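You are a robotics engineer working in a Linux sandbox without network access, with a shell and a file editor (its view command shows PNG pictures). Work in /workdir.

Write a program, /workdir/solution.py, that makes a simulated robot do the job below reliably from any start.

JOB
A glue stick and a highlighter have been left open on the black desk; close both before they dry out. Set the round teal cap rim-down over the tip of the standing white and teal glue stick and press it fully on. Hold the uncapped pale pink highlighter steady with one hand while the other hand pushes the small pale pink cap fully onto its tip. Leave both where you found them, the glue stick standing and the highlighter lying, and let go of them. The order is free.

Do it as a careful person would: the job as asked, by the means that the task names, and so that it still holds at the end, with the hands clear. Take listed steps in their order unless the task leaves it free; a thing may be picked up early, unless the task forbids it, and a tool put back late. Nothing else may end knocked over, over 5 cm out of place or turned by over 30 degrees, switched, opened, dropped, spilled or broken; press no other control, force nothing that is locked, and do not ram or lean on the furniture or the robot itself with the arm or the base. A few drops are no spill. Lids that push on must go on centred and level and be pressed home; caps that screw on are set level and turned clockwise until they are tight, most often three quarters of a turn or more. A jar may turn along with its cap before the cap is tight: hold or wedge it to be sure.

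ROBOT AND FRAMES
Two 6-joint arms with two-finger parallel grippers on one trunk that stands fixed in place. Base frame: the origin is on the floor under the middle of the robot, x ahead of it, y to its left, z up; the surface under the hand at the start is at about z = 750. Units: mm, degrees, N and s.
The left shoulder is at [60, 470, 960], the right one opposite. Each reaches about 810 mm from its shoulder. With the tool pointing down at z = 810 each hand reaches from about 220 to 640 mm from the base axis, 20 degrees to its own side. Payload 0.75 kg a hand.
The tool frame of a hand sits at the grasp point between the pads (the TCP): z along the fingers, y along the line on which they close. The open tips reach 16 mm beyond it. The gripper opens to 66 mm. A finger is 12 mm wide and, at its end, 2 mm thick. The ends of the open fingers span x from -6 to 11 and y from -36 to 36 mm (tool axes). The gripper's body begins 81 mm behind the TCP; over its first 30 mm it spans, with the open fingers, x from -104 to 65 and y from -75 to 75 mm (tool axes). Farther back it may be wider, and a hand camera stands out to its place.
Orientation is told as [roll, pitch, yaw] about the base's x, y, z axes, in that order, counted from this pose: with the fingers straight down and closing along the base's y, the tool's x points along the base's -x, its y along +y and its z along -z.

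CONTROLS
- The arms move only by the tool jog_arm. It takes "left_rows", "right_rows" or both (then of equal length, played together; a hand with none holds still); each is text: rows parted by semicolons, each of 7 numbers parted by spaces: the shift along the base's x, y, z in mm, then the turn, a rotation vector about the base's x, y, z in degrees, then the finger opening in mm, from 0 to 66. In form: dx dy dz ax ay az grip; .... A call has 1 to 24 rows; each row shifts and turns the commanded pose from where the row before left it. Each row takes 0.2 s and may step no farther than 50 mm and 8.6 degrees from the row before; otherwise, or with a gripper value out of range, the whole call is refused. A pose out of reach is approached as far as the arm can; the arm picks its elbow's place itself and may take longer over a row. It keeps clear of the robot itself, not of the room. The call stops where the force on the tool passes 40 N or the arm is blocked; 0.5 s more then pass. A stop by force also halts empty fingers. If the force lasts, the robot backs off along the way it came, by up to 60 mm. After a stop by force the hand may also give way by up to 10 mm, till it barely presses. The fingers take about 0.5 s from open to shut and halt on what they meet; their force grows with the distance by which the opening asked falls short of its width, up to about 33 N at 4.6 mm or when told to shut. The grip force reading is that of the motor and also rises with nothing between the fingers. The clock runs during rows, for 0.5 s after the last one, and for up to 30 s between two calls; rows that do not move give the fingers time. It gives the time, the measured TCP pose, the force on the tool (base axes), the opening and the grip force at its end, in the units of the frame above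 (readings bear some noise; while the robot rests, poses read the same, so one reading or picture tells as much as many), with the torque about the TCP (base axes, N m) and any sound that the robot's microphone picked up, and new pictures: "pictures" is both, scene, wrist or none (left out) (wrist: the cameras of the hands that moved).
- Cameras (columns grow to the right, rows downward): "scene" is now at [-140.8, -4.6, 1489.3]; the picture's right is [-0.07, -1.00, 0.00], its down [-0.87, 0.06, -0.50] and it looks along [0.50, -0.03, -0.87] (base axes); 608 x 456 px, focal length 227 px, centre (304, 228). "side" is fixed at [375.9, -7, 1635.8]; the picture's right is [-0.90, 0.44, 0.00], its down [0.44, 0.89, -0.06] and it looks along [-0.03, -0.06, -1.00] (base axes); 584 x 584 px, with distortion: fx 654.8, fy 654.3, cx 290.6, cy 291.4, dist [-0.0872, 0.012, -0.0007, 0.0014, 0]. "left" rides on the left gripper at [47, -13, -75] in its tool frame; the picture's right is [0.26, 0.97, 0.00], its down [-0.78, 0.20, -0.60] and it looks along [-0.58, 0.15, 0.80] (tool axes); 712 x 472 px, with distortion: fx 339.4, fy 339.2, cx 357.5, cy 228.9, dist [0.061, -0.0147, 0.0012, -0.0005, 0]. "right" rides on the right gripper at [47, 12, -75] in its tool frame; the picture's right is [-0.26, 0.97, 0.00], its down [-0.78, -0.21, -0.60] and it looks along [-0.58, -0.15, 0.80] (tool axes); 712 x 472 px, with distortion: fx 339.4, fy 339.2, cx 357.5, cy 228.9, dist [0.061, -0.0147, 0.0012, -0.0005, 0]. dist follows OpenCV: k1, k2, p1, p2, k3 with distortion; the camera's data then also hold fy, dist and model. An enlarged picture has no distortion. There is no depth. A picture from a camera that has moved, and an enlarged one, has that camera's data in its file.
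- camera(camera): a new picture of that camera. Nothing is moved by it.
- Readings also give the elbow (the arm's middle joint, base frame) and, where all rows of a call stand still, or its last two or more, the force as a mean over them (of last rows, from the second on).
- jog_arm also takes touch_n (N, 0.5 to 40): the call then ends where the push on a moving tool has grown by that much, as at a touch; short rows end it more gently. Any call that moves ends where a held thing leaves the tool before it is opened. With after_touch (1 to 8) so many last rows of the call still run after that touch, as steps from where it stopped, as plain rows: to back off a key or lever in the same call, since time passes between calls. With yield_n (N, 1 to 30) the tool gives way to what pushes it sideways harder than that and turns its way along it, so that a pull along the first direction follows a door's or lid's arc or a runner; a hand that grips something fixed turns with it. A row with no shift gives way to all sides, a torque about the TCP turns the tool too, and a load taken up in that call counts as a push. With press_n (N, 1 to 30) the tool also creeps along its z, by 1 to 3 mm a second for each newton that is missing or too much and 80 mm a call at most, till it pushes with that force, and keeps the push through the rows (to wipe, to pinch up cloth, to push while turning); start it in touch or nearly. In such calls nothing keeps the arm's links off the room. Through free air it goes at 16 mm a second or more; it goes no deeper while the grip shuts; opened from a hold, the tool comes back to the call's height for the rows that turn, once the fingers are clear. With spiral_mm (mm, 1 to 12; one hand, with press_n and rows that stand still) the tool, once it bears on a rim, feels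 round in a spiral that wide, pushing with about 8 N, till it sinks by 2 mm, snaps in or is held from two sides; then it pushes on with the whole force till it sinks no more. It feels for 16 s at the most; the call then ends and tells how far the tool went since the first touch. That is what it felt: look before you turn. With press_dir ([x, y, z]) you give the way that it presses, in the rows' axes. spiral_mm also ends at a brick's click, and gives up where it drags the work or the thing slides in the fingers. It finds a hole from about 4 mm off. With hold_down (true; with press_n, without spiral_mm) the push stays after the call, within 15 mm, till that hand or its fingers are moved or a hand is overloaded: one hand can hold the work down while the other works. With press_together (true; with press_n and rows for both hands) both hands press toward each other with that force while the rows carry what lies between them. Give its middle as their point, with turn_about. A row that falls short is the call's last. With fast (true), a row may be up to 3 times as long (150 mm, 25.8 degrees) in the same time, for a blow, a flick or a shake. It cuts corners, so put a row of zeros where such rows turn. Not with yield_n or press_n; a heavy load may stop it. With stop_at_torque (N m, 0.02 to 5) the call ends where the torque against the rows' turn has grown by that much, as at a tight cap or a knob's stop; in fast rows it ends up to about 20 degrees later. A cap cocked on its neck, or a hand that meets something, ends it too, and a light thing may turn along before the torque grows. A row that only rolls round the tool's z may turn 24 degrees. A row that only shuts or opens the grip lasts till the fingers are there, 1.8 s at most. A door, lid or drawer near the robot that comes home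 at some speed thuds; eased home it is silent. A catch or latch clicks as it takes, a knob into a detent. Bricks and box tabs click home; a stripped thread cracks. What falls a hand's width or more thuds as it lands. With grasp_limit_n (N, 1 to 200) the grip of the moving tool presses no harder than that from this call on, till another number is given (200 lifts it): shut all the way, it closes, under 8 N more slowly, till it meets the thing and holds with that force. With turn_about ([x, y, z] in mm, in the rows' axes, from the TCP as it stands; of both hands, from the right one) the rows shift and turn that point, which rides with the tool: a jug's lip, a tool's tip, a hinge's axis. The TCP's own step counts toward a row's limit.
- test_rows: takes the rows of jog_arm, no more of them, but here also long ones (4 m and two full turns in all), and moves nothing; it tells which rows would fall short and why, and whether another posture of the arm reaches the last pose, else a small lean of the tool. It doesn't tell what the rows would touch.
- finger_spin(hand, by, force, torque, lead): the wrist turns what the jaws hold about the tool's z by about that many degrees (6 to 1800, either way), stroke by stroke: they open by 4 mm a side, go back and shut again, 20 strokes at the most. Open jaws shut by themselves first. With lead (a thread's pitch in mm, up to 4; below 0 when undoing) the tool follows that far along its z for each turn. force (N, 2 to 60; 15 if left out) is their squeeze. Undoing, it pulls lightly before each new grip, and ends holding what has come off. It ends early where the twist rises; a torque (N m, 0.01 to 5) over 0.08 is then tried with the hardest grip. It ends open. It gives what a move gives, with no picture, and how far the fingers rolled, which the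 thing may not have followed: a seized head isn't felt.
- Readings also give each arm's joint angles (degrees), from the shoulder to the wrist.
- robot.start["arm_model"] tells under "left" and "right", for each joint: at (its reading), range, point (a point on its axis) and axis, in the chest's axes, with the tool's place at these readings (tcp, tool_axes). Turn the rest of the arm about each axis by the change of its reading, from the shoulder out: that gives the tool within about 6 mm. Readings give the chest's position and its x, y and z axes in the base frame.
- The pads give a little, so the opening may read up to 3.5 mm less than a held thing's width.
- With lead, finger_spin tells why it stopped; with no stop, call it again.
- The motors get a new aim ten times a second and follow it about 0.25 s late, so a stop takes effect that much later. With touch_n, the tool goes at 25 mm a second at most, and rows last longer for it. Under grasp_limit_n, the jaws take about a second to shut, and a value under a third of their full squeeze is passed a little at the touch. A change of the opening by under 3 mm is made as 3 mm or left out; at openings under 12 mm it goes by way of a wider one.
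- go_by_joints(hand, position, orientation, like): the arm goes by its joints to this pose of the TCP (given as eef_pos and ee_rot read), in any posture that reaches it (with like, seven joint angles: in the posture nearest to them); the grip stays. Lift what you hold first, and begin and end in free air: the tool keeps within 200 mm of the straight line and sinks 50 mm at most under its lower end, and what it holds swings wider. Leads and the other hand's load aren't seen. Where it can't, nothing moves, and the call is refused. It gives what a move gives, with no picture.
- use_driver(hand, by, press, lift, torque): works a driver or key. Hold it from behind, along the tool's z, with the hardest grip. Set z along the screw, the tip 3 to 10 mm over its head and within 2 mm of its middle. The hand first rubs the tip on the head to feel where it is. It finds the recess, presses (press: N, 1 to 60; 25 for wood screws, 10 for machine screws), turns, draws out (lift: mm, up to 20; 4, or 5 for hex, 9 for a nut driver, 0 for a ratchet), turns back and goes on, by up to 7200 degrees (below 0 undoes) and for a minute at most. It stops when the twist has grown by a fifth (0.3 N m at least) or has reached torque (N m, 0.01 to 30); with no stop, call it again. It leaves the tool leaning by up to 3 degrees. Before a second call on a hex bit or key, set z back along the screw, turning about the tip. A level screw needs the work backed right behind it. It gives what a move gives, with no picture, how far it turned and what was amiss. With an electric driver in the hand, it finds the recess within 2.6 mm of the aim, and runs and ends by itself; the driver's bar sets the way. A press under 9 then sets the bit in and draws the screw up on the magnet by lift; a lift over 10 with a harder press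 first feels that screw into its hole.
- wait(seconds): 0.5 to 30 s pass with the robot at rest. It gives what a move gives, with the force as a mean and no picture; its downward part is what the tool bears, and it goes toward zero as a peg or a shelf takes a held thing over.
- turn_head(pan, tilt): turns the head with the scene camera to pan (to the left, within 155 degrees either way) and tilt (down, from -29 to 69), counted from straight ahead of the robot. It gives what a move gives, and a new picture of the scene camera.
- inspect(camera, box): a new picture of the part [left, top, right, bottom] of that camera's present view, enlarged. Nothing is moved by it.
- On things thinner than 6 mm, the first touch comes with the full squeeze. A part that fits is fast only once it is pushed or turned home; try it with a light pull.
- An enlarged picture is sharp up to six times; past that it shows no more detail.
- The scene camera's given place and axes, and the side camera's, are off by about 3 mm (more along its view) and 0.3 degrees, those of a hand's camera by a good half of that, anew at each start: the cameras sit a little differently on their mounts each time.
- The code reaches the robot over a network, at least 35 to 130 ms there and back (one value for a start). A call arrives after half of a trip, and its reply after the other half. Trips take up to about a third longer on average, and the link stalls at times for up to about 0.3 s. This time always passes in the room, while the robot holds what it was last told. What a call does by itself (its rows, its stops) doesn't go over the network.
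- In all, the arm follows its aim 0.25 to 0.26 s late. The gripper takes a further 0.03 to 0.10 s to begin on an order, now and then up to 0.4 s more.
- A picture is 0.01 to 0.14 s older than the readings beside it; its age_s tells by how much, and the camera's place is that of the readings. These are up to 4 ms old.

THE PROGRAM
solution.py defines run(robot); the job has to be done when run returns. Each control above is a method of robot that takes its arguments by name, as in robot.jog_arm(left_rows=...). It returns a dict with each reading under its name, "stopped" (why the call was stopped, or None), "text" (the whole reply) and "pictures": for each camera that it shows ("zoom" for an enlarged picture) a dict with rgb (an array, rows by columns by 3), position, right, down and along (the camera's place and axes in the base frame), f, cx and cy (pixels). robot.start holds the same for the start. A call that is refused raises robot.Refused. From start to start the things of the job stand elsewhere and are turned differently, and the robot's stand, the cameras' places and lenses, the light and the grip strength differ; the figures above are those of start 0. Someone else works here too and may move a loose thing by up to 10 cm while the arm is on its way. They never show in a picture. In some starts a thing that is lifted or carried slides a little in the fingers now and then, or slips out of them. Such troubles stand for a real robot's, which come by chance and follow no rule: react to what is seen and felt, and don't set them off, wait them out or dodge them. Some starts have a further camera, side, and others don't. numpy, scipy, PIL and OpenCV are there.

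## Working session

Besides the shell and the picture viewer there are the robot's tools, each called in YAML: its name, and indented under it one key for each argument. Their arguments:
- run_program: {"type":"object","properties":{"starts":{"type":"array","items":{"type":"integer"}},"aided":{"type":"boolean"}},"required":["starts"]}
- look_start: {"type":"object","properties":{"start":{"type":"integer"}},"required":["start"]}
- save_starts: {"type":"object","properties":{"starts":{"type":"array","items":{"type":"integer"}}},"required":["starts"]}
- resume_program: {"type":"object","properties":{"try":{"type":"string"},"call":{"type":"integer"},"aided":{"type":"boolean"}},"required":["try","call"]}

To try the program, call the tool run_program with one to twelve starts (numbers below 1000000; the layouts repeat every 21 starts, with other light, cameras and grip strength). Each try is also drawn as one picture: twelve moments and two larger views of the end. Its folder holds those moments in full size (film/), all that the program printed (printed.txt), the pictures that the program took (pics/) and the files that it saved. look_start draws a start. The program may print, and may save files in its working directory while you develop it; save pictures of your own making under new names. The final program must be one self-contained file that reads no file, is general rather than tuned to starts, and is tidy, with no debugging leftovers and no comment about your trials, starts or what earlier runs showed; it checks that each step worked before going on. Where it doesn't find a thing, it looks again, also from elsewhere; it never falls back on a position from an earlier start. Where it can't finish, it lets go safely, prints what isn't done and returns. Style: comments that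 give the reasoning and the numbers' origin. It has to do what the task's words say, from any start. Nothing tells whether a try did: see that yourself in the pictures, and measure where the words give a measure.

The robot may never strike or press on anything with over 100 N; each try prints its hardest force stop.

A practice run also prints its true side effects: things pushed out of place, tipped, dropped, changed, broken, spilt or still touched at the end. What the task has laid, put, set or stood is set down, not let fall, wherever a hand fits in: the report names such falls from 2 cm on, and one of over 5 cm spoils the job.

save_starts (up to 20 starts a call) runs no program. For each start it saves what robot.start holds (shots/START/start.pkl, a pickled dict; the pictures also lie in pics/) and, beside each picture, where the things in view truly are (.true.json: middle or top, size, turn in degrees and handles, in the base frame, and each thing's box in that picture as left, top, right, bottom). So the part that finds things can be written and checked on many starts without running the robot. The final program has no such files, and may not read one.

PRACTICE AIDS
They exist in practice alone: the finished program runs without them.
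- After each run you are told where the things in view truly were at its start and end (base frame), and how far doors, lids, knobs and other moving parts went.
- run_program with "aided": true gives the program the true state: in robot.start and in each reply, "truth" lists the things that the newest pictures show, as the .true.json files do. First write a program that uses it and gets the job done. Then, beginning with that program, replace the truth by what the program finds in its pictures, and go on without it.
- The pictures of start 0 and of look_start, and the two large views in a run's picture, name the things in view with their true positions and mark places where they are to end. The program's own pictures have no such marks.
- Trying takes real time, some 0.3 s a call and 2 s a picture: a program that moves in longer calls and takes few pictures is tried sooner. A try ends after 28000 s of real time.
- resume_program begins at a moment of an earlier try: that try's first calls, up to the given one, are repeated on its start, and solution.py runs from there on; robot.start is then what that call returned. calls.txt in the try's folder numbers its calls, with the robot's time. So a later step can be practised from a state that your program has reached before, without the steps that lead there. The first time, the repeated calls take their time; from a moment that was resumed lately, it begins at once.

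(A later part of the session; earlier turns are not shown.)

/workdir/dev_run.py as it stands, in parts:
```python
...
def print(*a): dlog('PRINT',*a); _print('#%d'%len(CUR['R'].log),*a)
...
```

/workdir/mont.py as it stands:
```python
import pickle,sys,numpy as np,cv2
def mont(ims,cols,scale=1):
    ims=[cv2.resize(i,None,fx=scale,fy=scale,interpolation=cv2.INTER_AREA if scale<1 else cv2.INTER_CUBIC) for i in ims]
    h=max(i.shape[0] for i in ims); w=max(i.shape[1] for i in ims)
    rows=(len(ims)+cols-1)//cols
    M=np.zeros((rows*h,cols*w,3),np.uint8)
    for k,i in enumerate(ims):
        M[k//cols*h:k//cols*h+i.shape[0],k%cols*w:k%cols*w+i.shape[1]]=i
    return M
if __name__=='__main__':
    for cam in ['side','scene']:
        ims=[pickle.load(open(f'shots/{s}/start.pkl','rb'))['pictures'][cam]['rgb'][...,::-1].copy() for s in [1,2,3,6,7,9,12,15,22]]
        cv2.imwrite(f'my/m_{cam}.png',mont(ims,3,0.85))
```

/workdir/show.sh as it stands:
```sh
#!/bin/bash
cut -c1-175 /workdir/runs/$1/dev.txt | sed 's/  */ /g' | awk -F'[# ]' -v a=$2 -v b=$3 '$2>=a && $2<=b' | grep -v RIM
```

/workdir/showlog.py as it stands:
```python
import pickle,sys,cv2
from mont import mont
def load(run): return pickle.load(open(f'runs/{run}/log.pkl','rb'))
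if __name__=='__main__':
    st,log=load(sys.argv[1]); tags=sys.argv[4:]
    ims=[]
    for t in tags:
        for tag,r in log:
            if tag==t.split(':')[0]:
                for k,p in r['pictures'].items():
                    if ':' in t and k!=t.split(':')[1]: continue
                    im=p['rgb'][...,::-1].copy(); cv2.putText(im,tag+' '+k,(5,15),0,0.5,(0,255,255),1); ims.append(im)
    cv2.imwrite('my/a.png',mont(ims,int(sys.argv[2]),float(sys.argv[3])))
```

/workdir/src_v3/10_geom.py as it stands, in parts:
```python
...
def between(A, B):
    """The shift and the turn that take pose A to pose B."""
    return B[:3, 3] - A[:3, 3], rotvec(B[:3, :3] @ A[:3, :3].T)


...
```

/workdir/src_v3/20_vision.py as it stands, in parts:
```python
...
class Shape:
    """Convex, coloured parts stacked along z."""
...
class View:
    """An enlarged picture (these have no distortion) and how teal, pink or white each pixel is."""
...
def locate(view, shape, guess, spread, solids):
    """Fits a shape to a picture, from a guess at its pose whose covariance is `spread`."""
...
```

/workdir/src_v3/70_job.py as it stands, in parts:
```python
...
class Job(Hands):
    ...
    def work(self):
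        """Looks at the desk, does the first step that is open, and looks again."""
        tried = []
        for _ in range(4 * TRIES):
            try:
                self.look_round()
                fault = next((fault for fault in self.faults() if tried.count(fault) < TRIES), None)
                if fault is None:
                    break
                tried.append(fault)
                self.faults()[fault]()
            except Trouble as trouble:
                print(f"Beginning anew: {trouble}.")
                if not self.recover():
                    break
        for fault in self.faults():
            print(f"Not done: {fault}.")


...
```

```bash
cd /workdir && cat t23.py | head -20; grep -n "PRINT\|> pick\|> cap_on\|> put_back\|> bring_home\|> move" runs/025_start22/dev.txt | cut -d: -f2- | cut -c1-110 | sed -n 1,70p | tr '\n' ';' | sed 's/Beginning anew//g'; echo; ./show.sh 025_start22 352 387
```

```text
import pickle,sys,numpy as np
st,log=pickle.load(open('runs/%s/log.pkl'%sys.argv[1],'rb'))
a,b=int(sys.argv[2]),int(sys.argv[3]); last={}
for i,(_,r) in enumerate(log,1):
    if a<=i<=b:
        tr={t['name']:t for t in r.get('truth') or []}
        s=''
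        for n in ('glue stick','glue stick cap','highlighter','highlighter cap'):
            if n in tr:
                v=(tuple(tr[n]['centre']),tr[n].get('tilt'))
                if last.get(n)!=v: s+=' | %s %s t%s'%(n,[int(x) for x in v[0]],v[1])
                last[n]=v
        if s or r.get('heard'): print(i,r['call'][0],r.get('clock'),r.get('heard') or '',s)
#10 > pick left teal cap;#29 > cap_on left glue stick;#84 > pick left pink cap;#109 > pick right highlighter;#127 PRINT : the highlighter slipped out of the right hand.;#130 > put_back left;#155 > pick left pink cap;#177 > pick right highlighter;#195 PRINT : the highlighter slipped out of the right hand.;#198 > put_back left;#222 > pick left pink cap;#242 > pick right highlighter;#269 PRINT : the highlighter slipped out of the right hand.;#272 > put_back left;#296 > pick left pink cap;#316 > pick right highlighter;#357 > cap_on left highlighter;#386 PRINT : the pink cap does not snap home.;#390 > put_back right;#411 > put_back left;#436 > pick left pink cap;#459 > pick right highlighter;#480 PRINT : the highlighter slipped out of the right hand.;#483 > put_back left;#507 > pick right pink cap;#527 > pick left highlighter;#562 > cap_on right highlighter;#562 PRINT : there is no safe way to bring the pink cap to the highlighter.;#565 > put_back left;#588 > put_back right;#615 > pick right pink cap;#639 > pick left highlighter;#657 PRINT : there is no safe way to stand the highlighter up.;#660 > put_back left;#680 > put_back right;#707 > pick right pink cap;#727 > pick left highlighter;#765 > cap_on right highlighter;#765 PRINT : there is no safe way to bring the pink cap to the highlighter.;#768 > put_back left;#791 > put_back right;#818 > bring_home highlighter;#818 PRINT : there is no safe way to bring the highlighter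 back.;#823 > bring_home highlighter;#823 PRINT : there is no safe way to bring the highlighter back.;#828 > bring_home highlighter;#828 PRINT : there is no safe way to bring the highlighter back.;#833 > bring_home highlighter;#833 PRINT : there is no safe way to bring the highlighter back.;#838 > bring_home highlighter;#838 PRINT : there is no safe way to bring the highlighter back.;#843 > bring_home highlighter;#843 PRINT : there is no safe way to bring the highlighter back.;#848 > bring_home highlighter;#848 PRINT : there is no safe way to bring the highlighter back.;#853 > bring_home highlighter;#853 PRINT : there is no safe way to bring the highlighter back.;#858 PRINT Not done: the highlighter is not closed.;#858 PRINT Not done: the highlighter does not lie in its place.;
#352 r go [391.1 -59.7 868.4] err [-0.2 1.5 1.5 -0.1 0.1 0.3] F [-5.7 -7.6 9.5] gap 10.9 
#353 r go [390.3 -60.3 863.2] err [-1. 0.9 1.3 -0.2 -0. 0.3] F [-4.9 -6.8 11. ] gap 10.9 
#354 r go [391. -61. 859.3] err [-0.3 0.2 2.4 0.2 0. 0. ] F [-6. -7.2 11.1] gap 10.9 
#355 r go [392.2 -60.6 859. ] err [ 0.9 0.6 7.1 1. -0.7 -0.1] F [-6.2 -7.3 12.7] gap 10.9 
#356 r go [393. -59.3 858.8] err [ 1.7 1.9 11.9 1.3 -1. -0. ] F [-6.8 -6.3 17.5] gap 10.9 
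#357 r go [392.7 -59.1 859.7] err [ 1.5 2.1 4. 0.5 -0.4 0.1] F [ 3.5 7.2 -15.5] gap 10.9 
#357 > cap_on left highlighter
#357 > bring left
#357 > travel left
#358 l go [601.3 124.4 825.7] err [-2.8 0.5 -9.9 0.7 1. 0. ] F [-2.1 0.9 -8.4] gap 10.9 
#360 l swung [346.7 -10.5 969.2] q [ 65.5 22.4 82.6 -25. 49.6 43.6] off [-0.8 0.3 -0.3 3.4 -2.6 -6.7] t 346.9
#360 > watch
#361 s glue stick ok 0.92 n106 [-0. -0. 0.] [-0. -1. -1.2] doubt [1.2 0.1] err [4.7 2.2 7.4] tilt 0
#362 l pink cap ok 0.65 n137 [ 0.1 -0.2 0.3] [1. 0.9 0.6] doubt [1. 1.2] err [2.3 1.6 0.3] tilt 2
#363 l go [341.3 -4.6 952.6] err [ 0.5 0.2 -0.2 0.4 -0.2 0.1] F [ 7.9 -20.1 -0.7] gap 10.9 
#364 l pink cap ok 0.72 n124 [ 0.1 -0. -0. ] [ 0.5 0.4 -0.4] doubt [1. 1.3] err [3.1 1.3 0.1] tilt 1
#364 l highlighter ok 0.88 n131 [-0.7 2.2 -8. ] [ 0.8 0.4 -2.2] doubt [15.1 3.8] err [ 1.7 5.1 -1. ] tilt 2
#365 l go [375.1 -27.2 943.1] err [-1.7 4.1 -3.9 0.3 0.4 0. ] F [-10.2 18.1 -2.8] gap 10.9 
#366 l go [377.5 -30.3 945.8] err [ 0.7 1. -1.2 0.1 0.1 0.1] F [-8.1 16.6 -1.4] gap 10.9 
#367 l pink cap ok 0.69 n124 [-0.1 -0. 0.2] [-0.1 0.4 -0.4] doubt [1. 1.4] err [ 3.6 1.9 -4.7] tilt 2
#367 l highlighter ok 0.96 n111 [ 0.9 -0.9 5.1] [ 1. -2.1 0.8] doubt [7.7 3.3] err [ 4.7 3. -3.4] tilt 2
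#368 l go [398.4 -49.4 937.4] err [-1.4 -1.1 0.7 -0.3 -0.1 -0.1] F [-12.4 21. -2.4] gap 10.9 rim [-1.8 0.3 31.7] 
#369 l go [400.5 -48.2 936.1] err [ 0.7 0.1 -0.5 -0. -0. -0.1] F [-11.5 20.5 -2.5] gap 10.9 rim [ 0.6 -0.5 30.5] 
#370 l pink cap ok 0.64 n130 [-0. 0. -0.1] [-0.4 0.1 -0.1] doubt [0.6 1.3] err [ 3.8 0.8 -4.1] tilt 2
#370 l highlighter ok 0.79 n133 [ 0.8 -0.4 0.2] [-1.5 -0. -0.2] doubt [4.2 2.1] err [ 3.7 3.1 -3.5] tilt 2
#371 r pink cap ok 0.99 n47 [ 2.6 -0.8 0.4] [ 0.4 1.3 -2.4] doubt [1.8 1.6] err [ 1.1 0. -3.4] tilt 2
#371 r highlighter ok 0.74 n108 [-0.3 -0.3 0.2] [ 0.6 -0. 0.5] doubt [1.1 0.9] err [ 4.3 1.5 -2.4] tilt 2
#372 l go [401.3 -49.7 936.4] err [ 0.8 0.7 -1.1 0.2 0.1 0.3] F [-12.4 21.5 -3. ] gap 10.9 rim [ 1.1 -0.1 29.9] 
#373 l go [401.5 -50.2 936.9] err [ 0.9 0.2 -0.6 0.1 0.2 0.2] F [ 0.3 1.3 -0.7] gap 10.9 rim [ 0.7 -0.5 30.4] 
#374 l pink cap ok 0.66 n127 [-0. -0.1 0.2] [ 0.3 0.2 -0. ] doubt [0.5 0.9] err [ 1.8 0.2 -2.4] tilt 2
#374 l highlighter ok 0.78 n137 [ 0.2 0.1 -1.6] [ 0.4 0.6 -0.6] doubt [2. 0.9] err [ 4.2 1.1 -2.9] tilt 2
#375 r pink cap ok 0.96 n46 [ 1. 0.3 -0.1] [-0.1 -0.2 -0.4] doubt [1.1 1.1] err [ 2.7 0.1 -1.9] tilt 2
#375 r highlighter ok 0.75 n111 [-0.2 -0.1 0.3] [ 0.7 -0.2 0.4] doubt [1. 0.8] err [ 4.5 1. -2.8] tilt 2
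#376 l go [402. -52.2 934.2] err [ 0.9 -1.1 0.4 -0.2 0.2 -0.2] F [-2.1 2.1 2.9] gap 10.9 rim [-0.4 -1.4 27.1] 
#377 l pink cap ok 0.67 n125 [ 0. -0.1 0.1] [0.4 0.1 0. ] doubt [0.4 0.8] err [ 1.5 -0.8 -1. ] tilt 2
#377 l highlighter ok 0.81 n139 [ 0.1 0.1 -1.1] [-0.4 0.3 -0.2] doubt [1.5 0.7] err [ 4.2 0.8 -2.2] tilt 2
#378 l go [401.1 -51.7 929.5] err [ 0.5 -0.3 -0.2 0. -0.1 -0.2] F [ 3.9 -5.8 5.9] gap 10.9 rim [ 0.1 -0.7 21.8] 
#379 l pink cap ok 0.63 n125 [-0. -0. 0.2] [ 0.1 -0.1 0. ] doubt [0.4 0.8] err [ 1.2 -0.1 -1.6] tilt 2
#379 l highlighter ok 0.92 n134 [-0.2 1.3 -0.6] [-0.4 0.1 -0.1] doubt [1.5 0.7] err [ 4.1 0.9 -2.1] tilt 2
#380 l go [401.3 -50.6 925.3] err [ 0.9 0.6 0.2 -0. -0.2 0.3] F [ 3.1 -3.2 6.5] gap 10.9 rim [ 1.1 -0.4 17.5] 
#381 l pink cap ok 0.65 n124 [ 0. -0. 0.1] [ 0.3 -0.1 0.1] doubt [0.3 0.7] err [ 1. -0. -2.4] tilt 2
#381 l highlighter ok 0.97 n119 [-0.5 -0.1 -0.7] [ 0.2 0.1 -0. ] doubt [1.3 0.6] err [ 3.6 1.1 -3.4] tilt 2
#382 l go [400.9 -50.4 919. ] err [ 0.6 0.5 -1.7 0.1 0.1 0.2] F [ 0.9 -4.1 6.4] gap 10.9 rim [ 0.8 -0.1 11.5] 
#383 l pink cap ok 0.61 n125 [ 0. -0.1 0.2] [ 0.2 -0.1 0.1] doubt [0.3 0.7] err [ 1.3 0.3 -2.7] tilt 2
#383 l highlighter ok 0.97 n108 [-0.2 -0.2 -0.8] [ 0.3 0.2 -0.1] doubt [1.6 0.6] err [ 2.1 1.4 -3.6] tilt 2
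#384 l go [399.5 -50.3 913. ] err [-0.4 0.4 -1.6 0.1 0.1 -0.3] F [ 2.9 -3.8 6.6] gap 10.9 rim [0. 0.6 5.7] 
#385 l pink cap NO 0.60 n126 [ 0. -0. 0.1] [0. 0.1 0.1] doubt [0.3 0.7] err [ 1. 0.3 -3.2] tilt 2
#385 l pink cap NO 0.58 n126 [-0. 0.1 -0.4] [ 1.1 0.7 -0. ] doubt [4.1 3.1] err [ 1. 0.3 -3.2] tilt 2
#385 l pink cap ok 0.66 n131 [ 3.4 -20.9 6.7] [ 6.2 2.8 -1. ] doubt [ 7.4 15.3] err [ 1.5 0.3 -24.7] tilt 2
#385 l highlighter ok 0.78 n70 [-0.1 -0.2 -0.2] [ 0.1 -0. -0.1] doubt [1.4 0.6] err [ 2.3 1.5 -3.2] tilt 2
#386 l pink cap ok 0.62 n125 [ 0.2 -0.7 0.3] [-0.1 0.8 -0.2] doubt [1.7 2.6] err [ 2.4 0.4 -24.9] tilt 2
#386 l highlighter ok 0.73 n79 [-0. 0.3 0.1] [0.1 0.1 0.1] doubt [1.2 0.6] err [ 2.4 1.4 -3.2] tilt 2
#386 PRINT Beginning anew: the pink cap does not snap home.
#386 > recover
#386 > stand_by left
#386 > travel left
#387 l go [ 397.9 -52.2 1022.6] err [ -0.8 -1.9 -10.3 0.8 0.4 0.2] F [-11. 21.1 -9.4] gap 10.9 
```

```bash
cd /workdir && cat showfits.py; OMP_NUM_THREADS=1 python3 showfits.py 025_start22 3 0.7 362 370 379 383 385 386; ./show.sh 025_start19 44 53; ./show.sh 025_start19 88 99
```

```text
from devlib import *
# usage: showfits.py RUN cols scale n n n ...   (call numbers; none = all)
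st,log=load(sys.argv[1]); want=[int(v) for v in sys.argv[4:]]; ims=[]
for k,(tag,r) in enumerate(log,1):
    if want and k not in want: continue
    for cam,p in r['pictures'].items():
        im=p['rgb'][...,::-1].copy()
        if 'fits' in r:
            v=View(p)
            for f in r['fits']:
                sh=Shape(f["shape"],"teal" in [c for c,_ in f["shape"]]); im=draw(v,sh,f['C'],f['solids'],im)
            if '-m' in __import__('os').environ.get('OPT',''):
                g=np.stack(np.meshgrid(np.arange(0,v.size[0],8),np.arange(0,v.size[1],8)),-1).reshape(-1,2)
                P=np.c_[(g-v.centre)/v.f,np.ones(len(g))]*400
                for u in g[hidden(P,r['fits'][0]['solids'][:4])]: im[u[1],u[0]]=(255,255,0)
        cv2.putText(im,'#%d '%k+' '.join('%.2f'%f['share'] for f in r.get('fits',[])),(5,22),0,0.8,(0,255,255),2); ims.append(im)
cv2.imwrite('my/a.png',mont(ims,int(sys.argv[2]),float(sys.argv[3])))
#45 s glue stick NO 0.24 n249 [-0.1 0.7 -0.7] [0. 0.2 0.3] doubt [ 8.4 10. ] err [-117. 10. -28.4] tilt 0
#46 s highlighter ok 0.60 n247 [-0.2 -0.1 -0.5] [-0.2 0. 0. ] doubt [2.2 0.3] err [ 0.2 -2.4 0. ] tilt 90
#47 s pink cap NO 0.00 n0 [0. 0. 0.] [0. 0. 0.] doubt [2.2 3.1] err [-0.3 -2.1 -0.1] tilt 0
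#49 s pink cap NO 0.00 n0 [-0.6 -1.8 1.5] [ 0. -7.1 -9. ] doubt [ 4.5 10. ] err [-104. -62. -0.1] tilt 0
#50 s pink cap NO 0.24 n70 [-1.7 1.4 -0.9] [0. 4.8 6.2] doubt [ 4.5 10. ] err [-74. -20. -0.1] tilt 0
#51 s pink cap NO 0.24 n59 [ 0.8 -1.3 1. ] [ 0.1 -7.1 -9.1] doubt [ 4.5 10. ] err [-92. -44. -0.1] tilt 0
#52 s pink cap ok 0.99 n29 [ 1.5 0.3 -0.3] [ 0. 9.1 11.7] doubt [ 5.4 10. ] err [-61.3 -20.7 -12. ] tilt 0
#52 PRINT Beginning anew: the pink cap has been moved.
#52 > recover
#52 > put_back right
#52 > bring right
#52 > travel right
#88 s glue stick ok 0.93 n218 [-0.1 -0.1 0.5] [ 0.2 -3. -3.6] doubt [1.8 0.2] err [-0.1 -1.6 0. ] tilt 0
#89 s highlighter ok 0.97 n270 [ 0. 0. -0.] [-0.4 0.1 0.1] doubt [1.7 0.4] err [-0.3 -2.4 0. ] tilt 90
#90 s teal cap ok 0.95 n89 [-0.1 -0. 0.4] [ 0.2 -6.8 -8.6] doubt [1.8 0.2] err [-1.1 -2.2 0.5] tilt 0
#91 s pink cap ok 0.95 n69 [-0. -0. -0.5] [-0.1 -1.1 -1.4] doubt [1.7 4.4] err [-0.8 -1.9 -0.1] tilt 0
#92 l go [525.5 121.4 841.1] err [ 1.9 0.1 -0.7 -0.2 -0.4 -0.1] F [-16.2 6.9 4.3] gap 45.0 
#93 l teal cap ok 0.93 n189 [10.8 9.6 -0.6] [-2.6 0.6 -0.1] doubt [37.3 6.2] err [-1.1 -2.1 0.5] tilt 0
#94 l go [523. 83.9 811.7] err [-0.6 -1.4 0.1 0. 0.3 0. ] F [-16.5 9.1 6.5] gap 45.0 
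#95 l go [525.2 84. 812.3] err [ 1.6 -1.3 0.8 -0.2 -0. 0.3] F [-3.9 1.3 2.9] gap 45.0 
#96 l go [524.6 85. 812. ] err [ 1. -0.3 0.4 -0.2 -0.2 -0.3] F [ 2.7 -2.7 -3.7] gap 45.0 
#97 l teal cap NO 0.48 n210 [-0.2 -1.5 5. ] [-1.4 3.1 -0.3] doubt [2.8 0.8] err [-1.1 -2.1 0.5] tilt 0
#98 l teal cap NO 0.56 n210 [-0.2 -1.3 4.7] [-1.5 1.2 -0.4] doubt [2.8 0.8] err [-1.1 -2.1 0.5] tilt 0
#98 PRINT Beginning anew: the teal cap is not where it was.
#98 > recover
#98 > travel left
#99 l go [523.5 86.4 842. ] err [-2.1 -0. -9. 0.2 0.9 -0.1] F [-0.7 -0.5 -8.4] gap 45.0 
```

View /workdir/my/a.png

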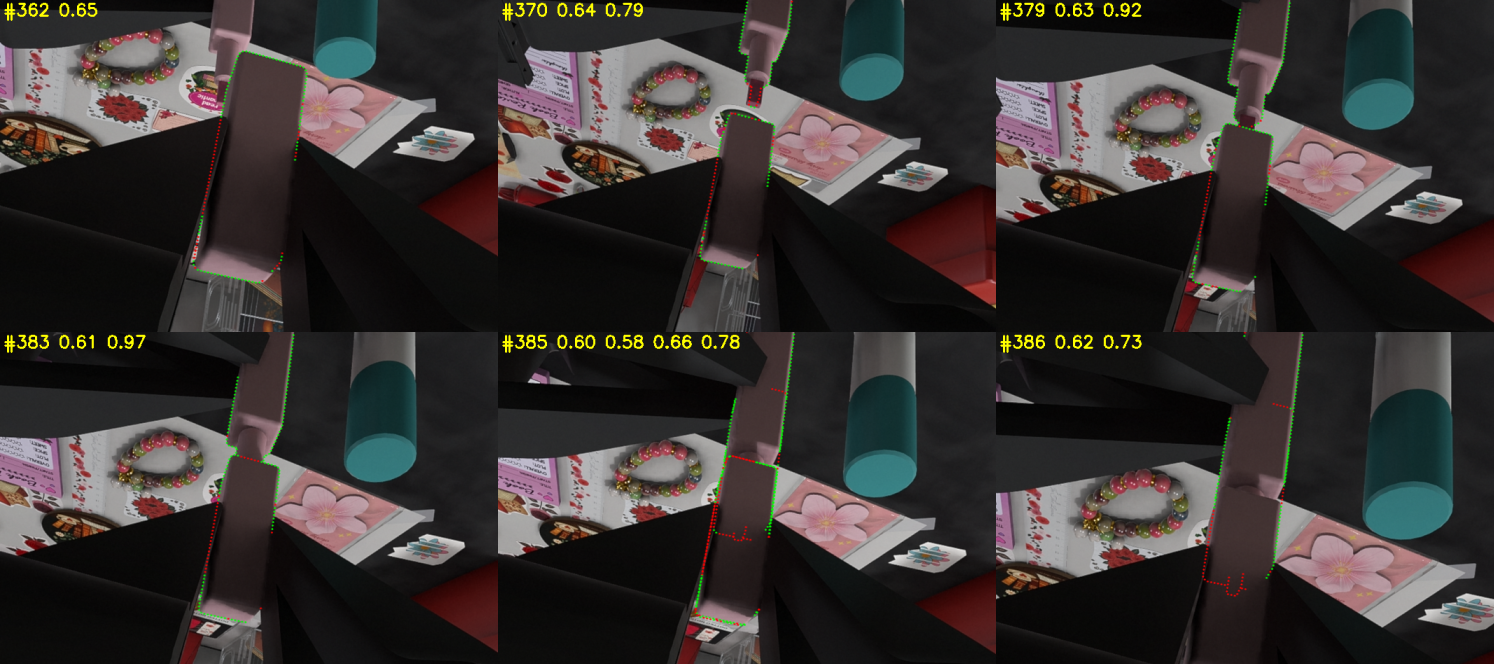

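```bash
cd /workdir && OMP_NUM_THREADS=1 python3 showfits.py 025_start19 3 0.6 93 97 98 && cp my/a.png my/b.png; grep "teal cap *NO" runs/023_start11/dev.txt | cut -c1-60 | awk 'NR%12==1' | head -4;  grep -c "teal cap *NO" runs/025*/dev.txt; grep "teal cap *NO" runs/025_start25/dev.txt | cut -c1-60 | head -5
```

```text
#55     l teal cap    NO 0.51 n174 [0.1 0.  0.1] [-1.7 11.6 
#76     l teal cap    NO 0.57 n175 [0. 0. 0.] [-1.3  8.5 -2.
#93     l teal cap    NO 0.58 n175 [0. 0. 0.] [-0.9  6.  -2.
#122     l teal cap    NO 0.60 n174 [-0.   0.2 -0.2] [-1.2  
runs/025_start16/dev.txt:0
runs/025_start17/dev.txt:0
runs/025_start18/dev.txt:0
runs/025_start19/dev.txt:2
runs/025_start20/dev.txt:0
runs/025_start21/dev.txt:1
runs/025_start22/dev.txt:0
runs/025_start25/dev.txt:0
```

View /workdir/my/b.png

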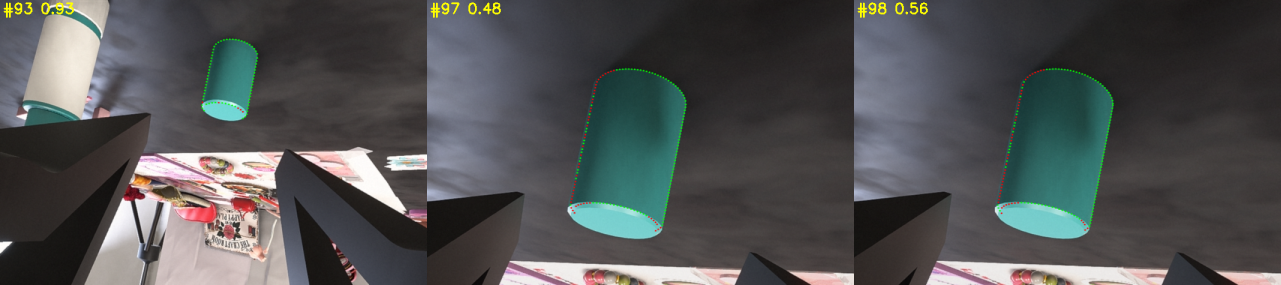

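```bash
cd /workdir && cat > t32.py <<'E'
import re,glob,sys,numpy as np,collections
tab=collections.defaultdict(lambda: np.zeros((2,8),int))
for d in sorted(sum([glob.glob('runs/%s*'%a) for a in sys.argv[1:]],[])):
    prev=None
    for l in open(d+'/dev.txt'):
        m=re.match(r'#(\d+)\s+([lrs]) (.{11}) (ok|NO) ([\d.]+) n(\d+) \[(.*?)\] \[(.*?)\] doubt \[(.*?)\] err \[(.*?)\]',l)
        if not m: continue
        key=m.group(1,2,3)
        if key==prev: continue
        prev=key; sh=float(m.group(5)); n=int(m.group(6)); s,dt,e=(np.array(m.group(k).split(),float) for k in(7,9,10))
        if n<25: continue
        if m.group(3).startswith('glue'): e[2]=0
        wrong=np.linalg.norm(e[:2])>14 or abs(e[2])>14
        tab[('hand' if m.group(2)!='s' else 'head',m.group(3))][int(wrong),int(np.clip(sh*10-2,0,7))]+=1
print('share from          <.3 .3 .4 .5 .6 .7 .8 .9')
for k,v in sorted(tab.items()): print(*k,'right',v[0],'wrong',v[1])
E
python3 t32.py 021 022 023 025
```

```text
share from          <.3 .3 .4 .5 .6 .7 .8 .9
hand glue stick  right [  0   0   0   0   0   2  50 752] wrong [0 0 0 0 0 0 0 0]
hand highlighter right [  0   0   0   1   0  21  95 433] wrong [1 0 3 0 1 0 4 2]
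hand pink cap    right [  0   0   2   6  34  86 198 255] wrong [0 0 1 0 1 0 0 0]
hand teal cap    right [  0   2   6  36 120 176 386 224] wrong [0 0 0 0 0 0 0 0]
head glue stick  right [  0   1   0   0   8 137 220 116] wrong [8 3 2 0 0 0 0 0]
head highlighter right [  0   0   0   2   1   4   8 253] wrong [2 1 1 0 0 0 2 2]
head pink cap    right [  0   0   0   0   0   3   0 155] wrong [ 7  9 11  6  6  2  7  3]
head teal cap    right [ 0  0  0  0  3  2  6 21] wrong [0 0 0 0 0 0 0 0]
```

```bash
cd /workdir && python3 - <<'E'
import re,glob,numpy as np
for d in sorted(sum([glob.glob('runs/%s*'%a) for a in ('022','023','025')],[])):
    for l in open(d+'/dev.txt'):
        m=re.match(r'#(\d+)\s+([lrs]) (.{11}) (ok|NO) ([\d.]+) n(\d+) \[(.*?)\] \[(.*?)\] doubt \[(.*?)\] err \[(.*?)\]',l)
        if not m or float(m.group(5))<0.6 or int(m.group(6))<25: continue
        e=np.array(m.group(10).split(),float)
        if m.group(3).startswith('glue'): e[2]=0
        if np.linalg.norm(e[:2])>14 or abs(e[2])>14: print(d[5:],re.sub(' +',' ',l.strip())[:150])
E
```

```text
022_start7 #112 s pink cap ok 0.80 n49 [-5.4 -2.2 0.7] [ 0.1 -0.2 -0.1] doubt [ 5.3 10. ] err [271.2 -32.7 -12. ] tilt 0
022_start7 #131 s pink cap ok 0.81 n47 [-8.8 -2.7 1.8] [ 0. -0. 0.] doubt [ 5.3 10. ] err [271.8 -32.5 -12. ] tilt 0
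022_start7 #152 s pink cap ok 0.85 n45 [-7.7 -2.3 1.6] [ 0. -0.1 -0.1] doubt [ 5.2 10. ] err [271.5 -33.2 -12. ] tilt 0
022_start7 #171 s pink cap ok 0.84 n48 [-5.9 -1.2 0.8] [ 0. -0. 0.] doubt [ 5.2 10. ] err [270.4 -34.7 -12. ] tilt 0
022_start7 #192 s pink cap ok 0.87 n43 [-3.5 0.7 -0.6] [0. 0.2 0.4] doubt [ 5.2 10. ] err [268.3 -36.8 -12. ] tilt 0
022_start7 #213 s pink cap NO 0.68 n105 [0.8 0. 0.1] [ 0. -0.5 -0.6] doubt [ 5.2 10. ] err [ -13. -214. -12.] tilt 0
022_start7 #214 s pink cap ok 0.80 n47 [-3.9 -2. 1.3] [ 0. -0. 0.] doubt [ 5.2 10. ] err [271.4 -33.5 -12. ] tilt 0
022_start7 #233 s pink cap NO 0.65 n65 [ 5.6 -2.9 1.7] [ 0. -8.3 -10.7] doubt [ 5.2 10. ] err [236. -64. -12.] tilt 0
022_start7 #234 s pink cap NO 0.67 n104 [ 0.3 0.1 -0.1] [-0. -0.3 -0.4] doubt [ 5.2 10. ] err [ -13. -214. -12.] tilt 0
022_start7 #235 s pink cap ok 0.75 n49 [ 0.4 -0.5 0.4] [-0. 0.4 0.5] doubt [ 5.2 10. ] err [257.7 -46.5 -12. ] tilt 0
022_start7 #256 s pink cap NO 0.67 n104 [ 0.2 0.2 -0. ] [ 0. -0.3 -0.4] doubt [ 5.2 10. ] err [ -13. -214. -12.] tilt 0
022_start7 #257 s pink cap ok 0.78 n47 [ 2.7 5.8 -3.9] [ 0. 9.1 11.7] doubt [ 5.2 10. ] err [268.8 -36. -12. ] tilt 0
022_start8 #381 s highlighter ok 0.94 n186 [ -1.4 2.7 -24.9] [ 4.1 -4.2 2.3] doubt [20.4 4.2] err [-15.6 -0.1 15.6] tilt 6
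022_start8 #382 r highlighter ok 0.80 n180 [-0.2 0.7 1.7] [-2.6 -1.2 0.4] doubt [1.4 1.1] err [-14.6 0.6 14.2] tilt 6
022_start9 #94 s pink cap NO 0.61 n65 [-0.5 -0.5 0.1] [-0.2 -7. -8.8] doubt [ 4.4 10. ] err [ -9. -208. -0.1] tilt 0
022_start9 #96 s pink cap ok 0.86 n79 [11.3 -7.5 3.5] [-0. -0.5 -0.9] doubt [ 5.3 10. ] err [ -5.3 -220.7 -11.9] tilt 0
022_start9 #115 s pink cap NO 0.62 n66 [12.3 11. -8.6] [ 0. -7.4 -9.3] doubt [ 4.3 10. ] err [ -9. -208. -0.1] tilt 0
022_start9 #116 s pink cap ok 0.98 n29 [ 9.8 13.4 -10.3] [-0.1 -0. -0.1] doubt [ 5.2 10. ] err [-26.5 14.8 -12.1] tilt 0
023_start12 #135 r highlighter NO 0.88 n236 [-0.6 -1.2 2.6] [-23.6 4.4 4.7] doubt [5.1 3.1] err [-18.6 -26. -3.1] tilt 28
023_start12 #140 s highlighter ok 0.92 n211 [ -1.8 2.6 -14.6] [ 2.1 0.1 -0.2] doubt [21.4 5.2] err [-14. -0.1 5.3] tilt 1
023_start12 #196 r highlighter ok 0.91 n238 [-0.1 0.1 -0.9] [0.2 0.5 0.1] doubt [1.5 1. ] err [-15.9 19.1 -1.3] tilt 88
025_start17 #269 s highlighter ok 0.86 n210 [ 1. 5.7 -16.6] [ 5.5 -2.9 1. ] doubt [19.3 4.2] err [-14.6 -0.2 14. ] tilt 9
025_start17 #325 r highlighter ok 0.96 n198 [0.4 1.4 0.3] [-2.6 0.2 0.1] doubt [1.2 0.8] err [ 1.8 15.5 -7.7] tilt 86
025_start19 #52 s pink cap ok 0.99 n29 [ 1.5 0.3 -0.3] [ 0. 9.1 11.7] doubt [ 5.4 10. ] err [-61.3 -20.7 -12. ] tilt 0
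025_start19 #60 s pink cap ok 0.99 n34 [ 0. 0.1 -0.3] [-0. 0.3 0.5] doubt [3.1 1.8] err [-61.3 -20.8 -12. ] tilt 0
025_start22 #385 l pink cap ok 0.66 n131 [ 3.4 -20.9 6.7] [ 6.2 2.8 -1. ] doubt [ 7.4 15.3] err [ 1.5 0.3 -24.7] tilt 2
025_start22 #386 l pink cap ok 0.62 n125 [ 0.2 -0.7 0.3] [-0.1 0.8 -0.2] doubt [1.7 2.6] err [ 2.4 0.4 -24.9] tilt 2
025_start22 #553 l highlighter ok 0.80 n219 [ 0. -0.8 -1. ] [-0.3 0.2 0.6] doubt [1.5 1.2] err [ 7.4 12.3 -10.5] tilt 2
025_start22 #775 l highlighter ok 0.81 n217 [ 0.4 -2.2 -1.5] [-1.6 -0.6 0.2] doubt [1.5 1.1] err [-0.8 -5.3 14.6] tilt 88
```

```bash
cd /workdir && python3 t23.py 025_start22 125 132 | cut -c1-200; for r in "195 204" "269 278" "478 490" ; do python3 t23.py 025_start22 $r | grep -o "| highlighter \[[^|]*" | tail -1; done; grep -h "highlighter ok" runs/025_start22/dev.txt | head -0; python3 - <<'E'
import pickle,numpy as np
for run in ('025_start21','025_start22','025_start17','021_start7','021_start9'):
    st,log=pickle.load(open('/workdir/runs/%s/log.pkl'%run,'rb')); out=[]; want=True
    for i,(_,r) in enumerate(log,1):
        if r.get('stopped'): want=True
        if r['call'][0]=='turn_head' and want:
            t={t['name']:t for t in r['truth']}
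            if 'highlighter' in t: out.append('#%d %s %d'%(i,np.array(t['highlighter']['centre'][:2],int),t['highlighter']['yaw'])); want=False
    print(run,' -> '.join(out))
E
```

```text
125 jog_arm 106.9   | glue stick [453, -27, 791] t0 | glue stick cap [453, -27, 830] t0 | highlighter [329, -81, 756] t90 | highlighter cap [567, 160, 806] t1
127 jog_arm 110.3   | highlighter [331, -76, 756] t90 | highlighter cap [567, 159, 806] t1
128 jog_arm 111.7   | highlighter cap [566, 159, 806] t1
131 jog_arm 116.4   | highlighter cap [564, 160, 864] t2
132 go_by_joints 117.8   | highlighter cap [383, -69, 931] t1
| highlighter [346, -61, 756] t90 
| highlighter [345, -61, 756] t90 
| highlighter [388, 8, 756] t90
025_start21 #5 [ 364 -116] -45 -> #232 [ 372 -110] -46 -> #302 [ 377 -106] -46 -> #374 [ 384 -101] -46
025_start22 #5 [329 -81] -45 -> #151 [331 -76] -45 -> #218 [346 -61] -128 -> #292 [345 -61] -128 -> #503 [388   8] -124
025_start17 #5 [329 -81] -45 -> #216 [333 -82] -45
021_start7 #3 [258 -81] -45 -> #460 [264 -66] -45
021_start9 #3 [329 -81] -45 -> #468 [335 -78] -44
```

```bash
cd /workdir && cat > t33.py <<'E'
from devlib import *
# held things: does leaving out the points next to the fingers help the share, and does it move the fit?
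for run in sys.argv[1:]:
    st,log=load(run); res={}
    for i,(_,r) in enumerate(log,1):
        for f in r.get('fits',[])[:1]:
            if f['held']==f['cam'] and i%3==0:
                v=View(r['pictures']['zoom']); sh=Shape(f['shape'],'teal' in [c for c,_ in f['shape']]); k=0 if f['cam']=='left' else 2; row=[]
                for g in (0,2,3.5):
                    so=[s-np.array([0,0,0,g*(k<=j<k+2)]) for j,s in enumerate(f['solids'])]
                    fit=locate(v,sh,f['guess'],f['spread'],so)
                    if g==0: C0=fit.C
                    row+=[fit.share,fit.count,np.linalg.norm(between(C0,fit.C)[0])]
                res.setdefault(f['thing'],[]).append(row)
    for k,a in res.items():
        a=np.array(a); print(run,k,len(a),' | '.join('share %.2f min %.2f n%d moved %.2f'%(np.median(a[:,j]),a[:,j].min(),np.median(a[:,j+1]),a[:,j+2].max()) for j in (0,3,6)))
E
(OMP_NUM_THREADS=1 python3 t33.py 025_start22 025_start19 025_start16 > b1.txt &  OMP_NUM_THREADS=1 python3 t33.py 023_start11 025_start25 023_start14 > b2.txt; wait); cat b1.txt b2.txt
```

```text
025_start22 teal cap 5 share 0.71 min 0.62 n200 moved 0.00 | share 0.71 min 0.58 n165 moved 0.16 | share 0.88 min 0.72 n117 moved 0.37
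025_start22 highlighter 6 share 0.85 min 0.79 n197 moved 0.00 | share 0.95 min 0.90 n137 moved 0.25 | share 0.99 min 0.96 n114 moved 0.61
025_start22 pink cap 6 share 0.75 min 0.65 n134 moved 0.00 | share 0.91 min 0.85 n77 moved 0.21 | share 0.96 min 0.89 n58 moved 0.51
025_start19 teal cap 5 share 0.73 min 0.69 n206 moved 0.00 | share 0.82 min 0.73 n118 moved 0.32 | share 0.84 min 0.73 n105 moved 0.37
025_start19 pink cap 3 share 0.82 min 0.81 n147 moved 0.00 | share 0.80 min 0.78 n81 moved 0.11 | share 0.78 min 0.77 n65 moved 0.88
025_start19 highlighter 1 share 0.94 min 0.94 n181 moved 0.00 | share 1.00 min 1.00 n131 moved 0.39 | share 1.00 min 1.00 n105 moved 0.91
025_start16 teal cap 5 share 0.81 min 0.74 n176 moved 0.00 | share 0.81 min 0.71 n136 moved 0.13 | share 0.80 min 0.70 n112 moved 0.11
025_start16 highlighter 2 share 0.96 min 0.95 n182 moved 0.00 | share 0.99 min 0.99 n138 moved 0.06 | share 0.99 min 0.99 n113 moved 0.63
025_start16 pink cap 7 share 0.84 min 0.76 n120 moved 0.00 | share 0.89 min 0.79 n72 moved 0.31 | share 0.87 min 0.76 n55 moved 1.12
023_start11 teal cap 27 share 0.62 min 0.43 n174 moved 0.00 | share 0.73 min 0.52 n144 moved 0.40 | share 0.78 min 0.52 n123 moved 0.47
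023_start11 highlighter 1 share 0.91 min 0.91 n179 moved 0.00 | share 0.99 min 0.99 n134 moved 0.27 | share 1.00 min 1.00 n104 moved 0.68
023_start11 pink cap 5 share 0.83 min 0.77 n117 moved 0.00 | share 0.92 min 0.84 n69 moved 0.21 | share 0.90 min 0.76 n50 moved 1.24
025_start25 teal cap 40 share 0.87 min 0.79 n184 moved 0.00 | share 0.93 min 0.83 n120 moved 0.37 | share 0.94 min 0.84 n108 moved 0.29
025_start25 pink cap 5 share 0.87 min 0.84 n126 moved 0.00 | share 0.88 min 0.86 n73 moved 0.20 | share 0.88 min 0.78 n54 moved 2.67
023_start14 teal cap 28 share 0.87 min 0.66 n205 moved 0.00 | share 0.87 min 0.58 n149 moved 0.77 | share 0.89 min 0.60 n115 moved 2.45
023_start14 pink cap 6 share 0.80 min 0.73 n128 moved 0.00 | share 0.79 min 0.74 n76 moved 0.49 | share 0.81 min 0.72 n60 moved 0.53
023_start14 highlighter 2 share 0.94 min 0.92 n178 moved 0.00 | share 0.99 min 0.99 n132 moved 0.08 | share 0.99 min 0.99 n110 moved 0.29
```

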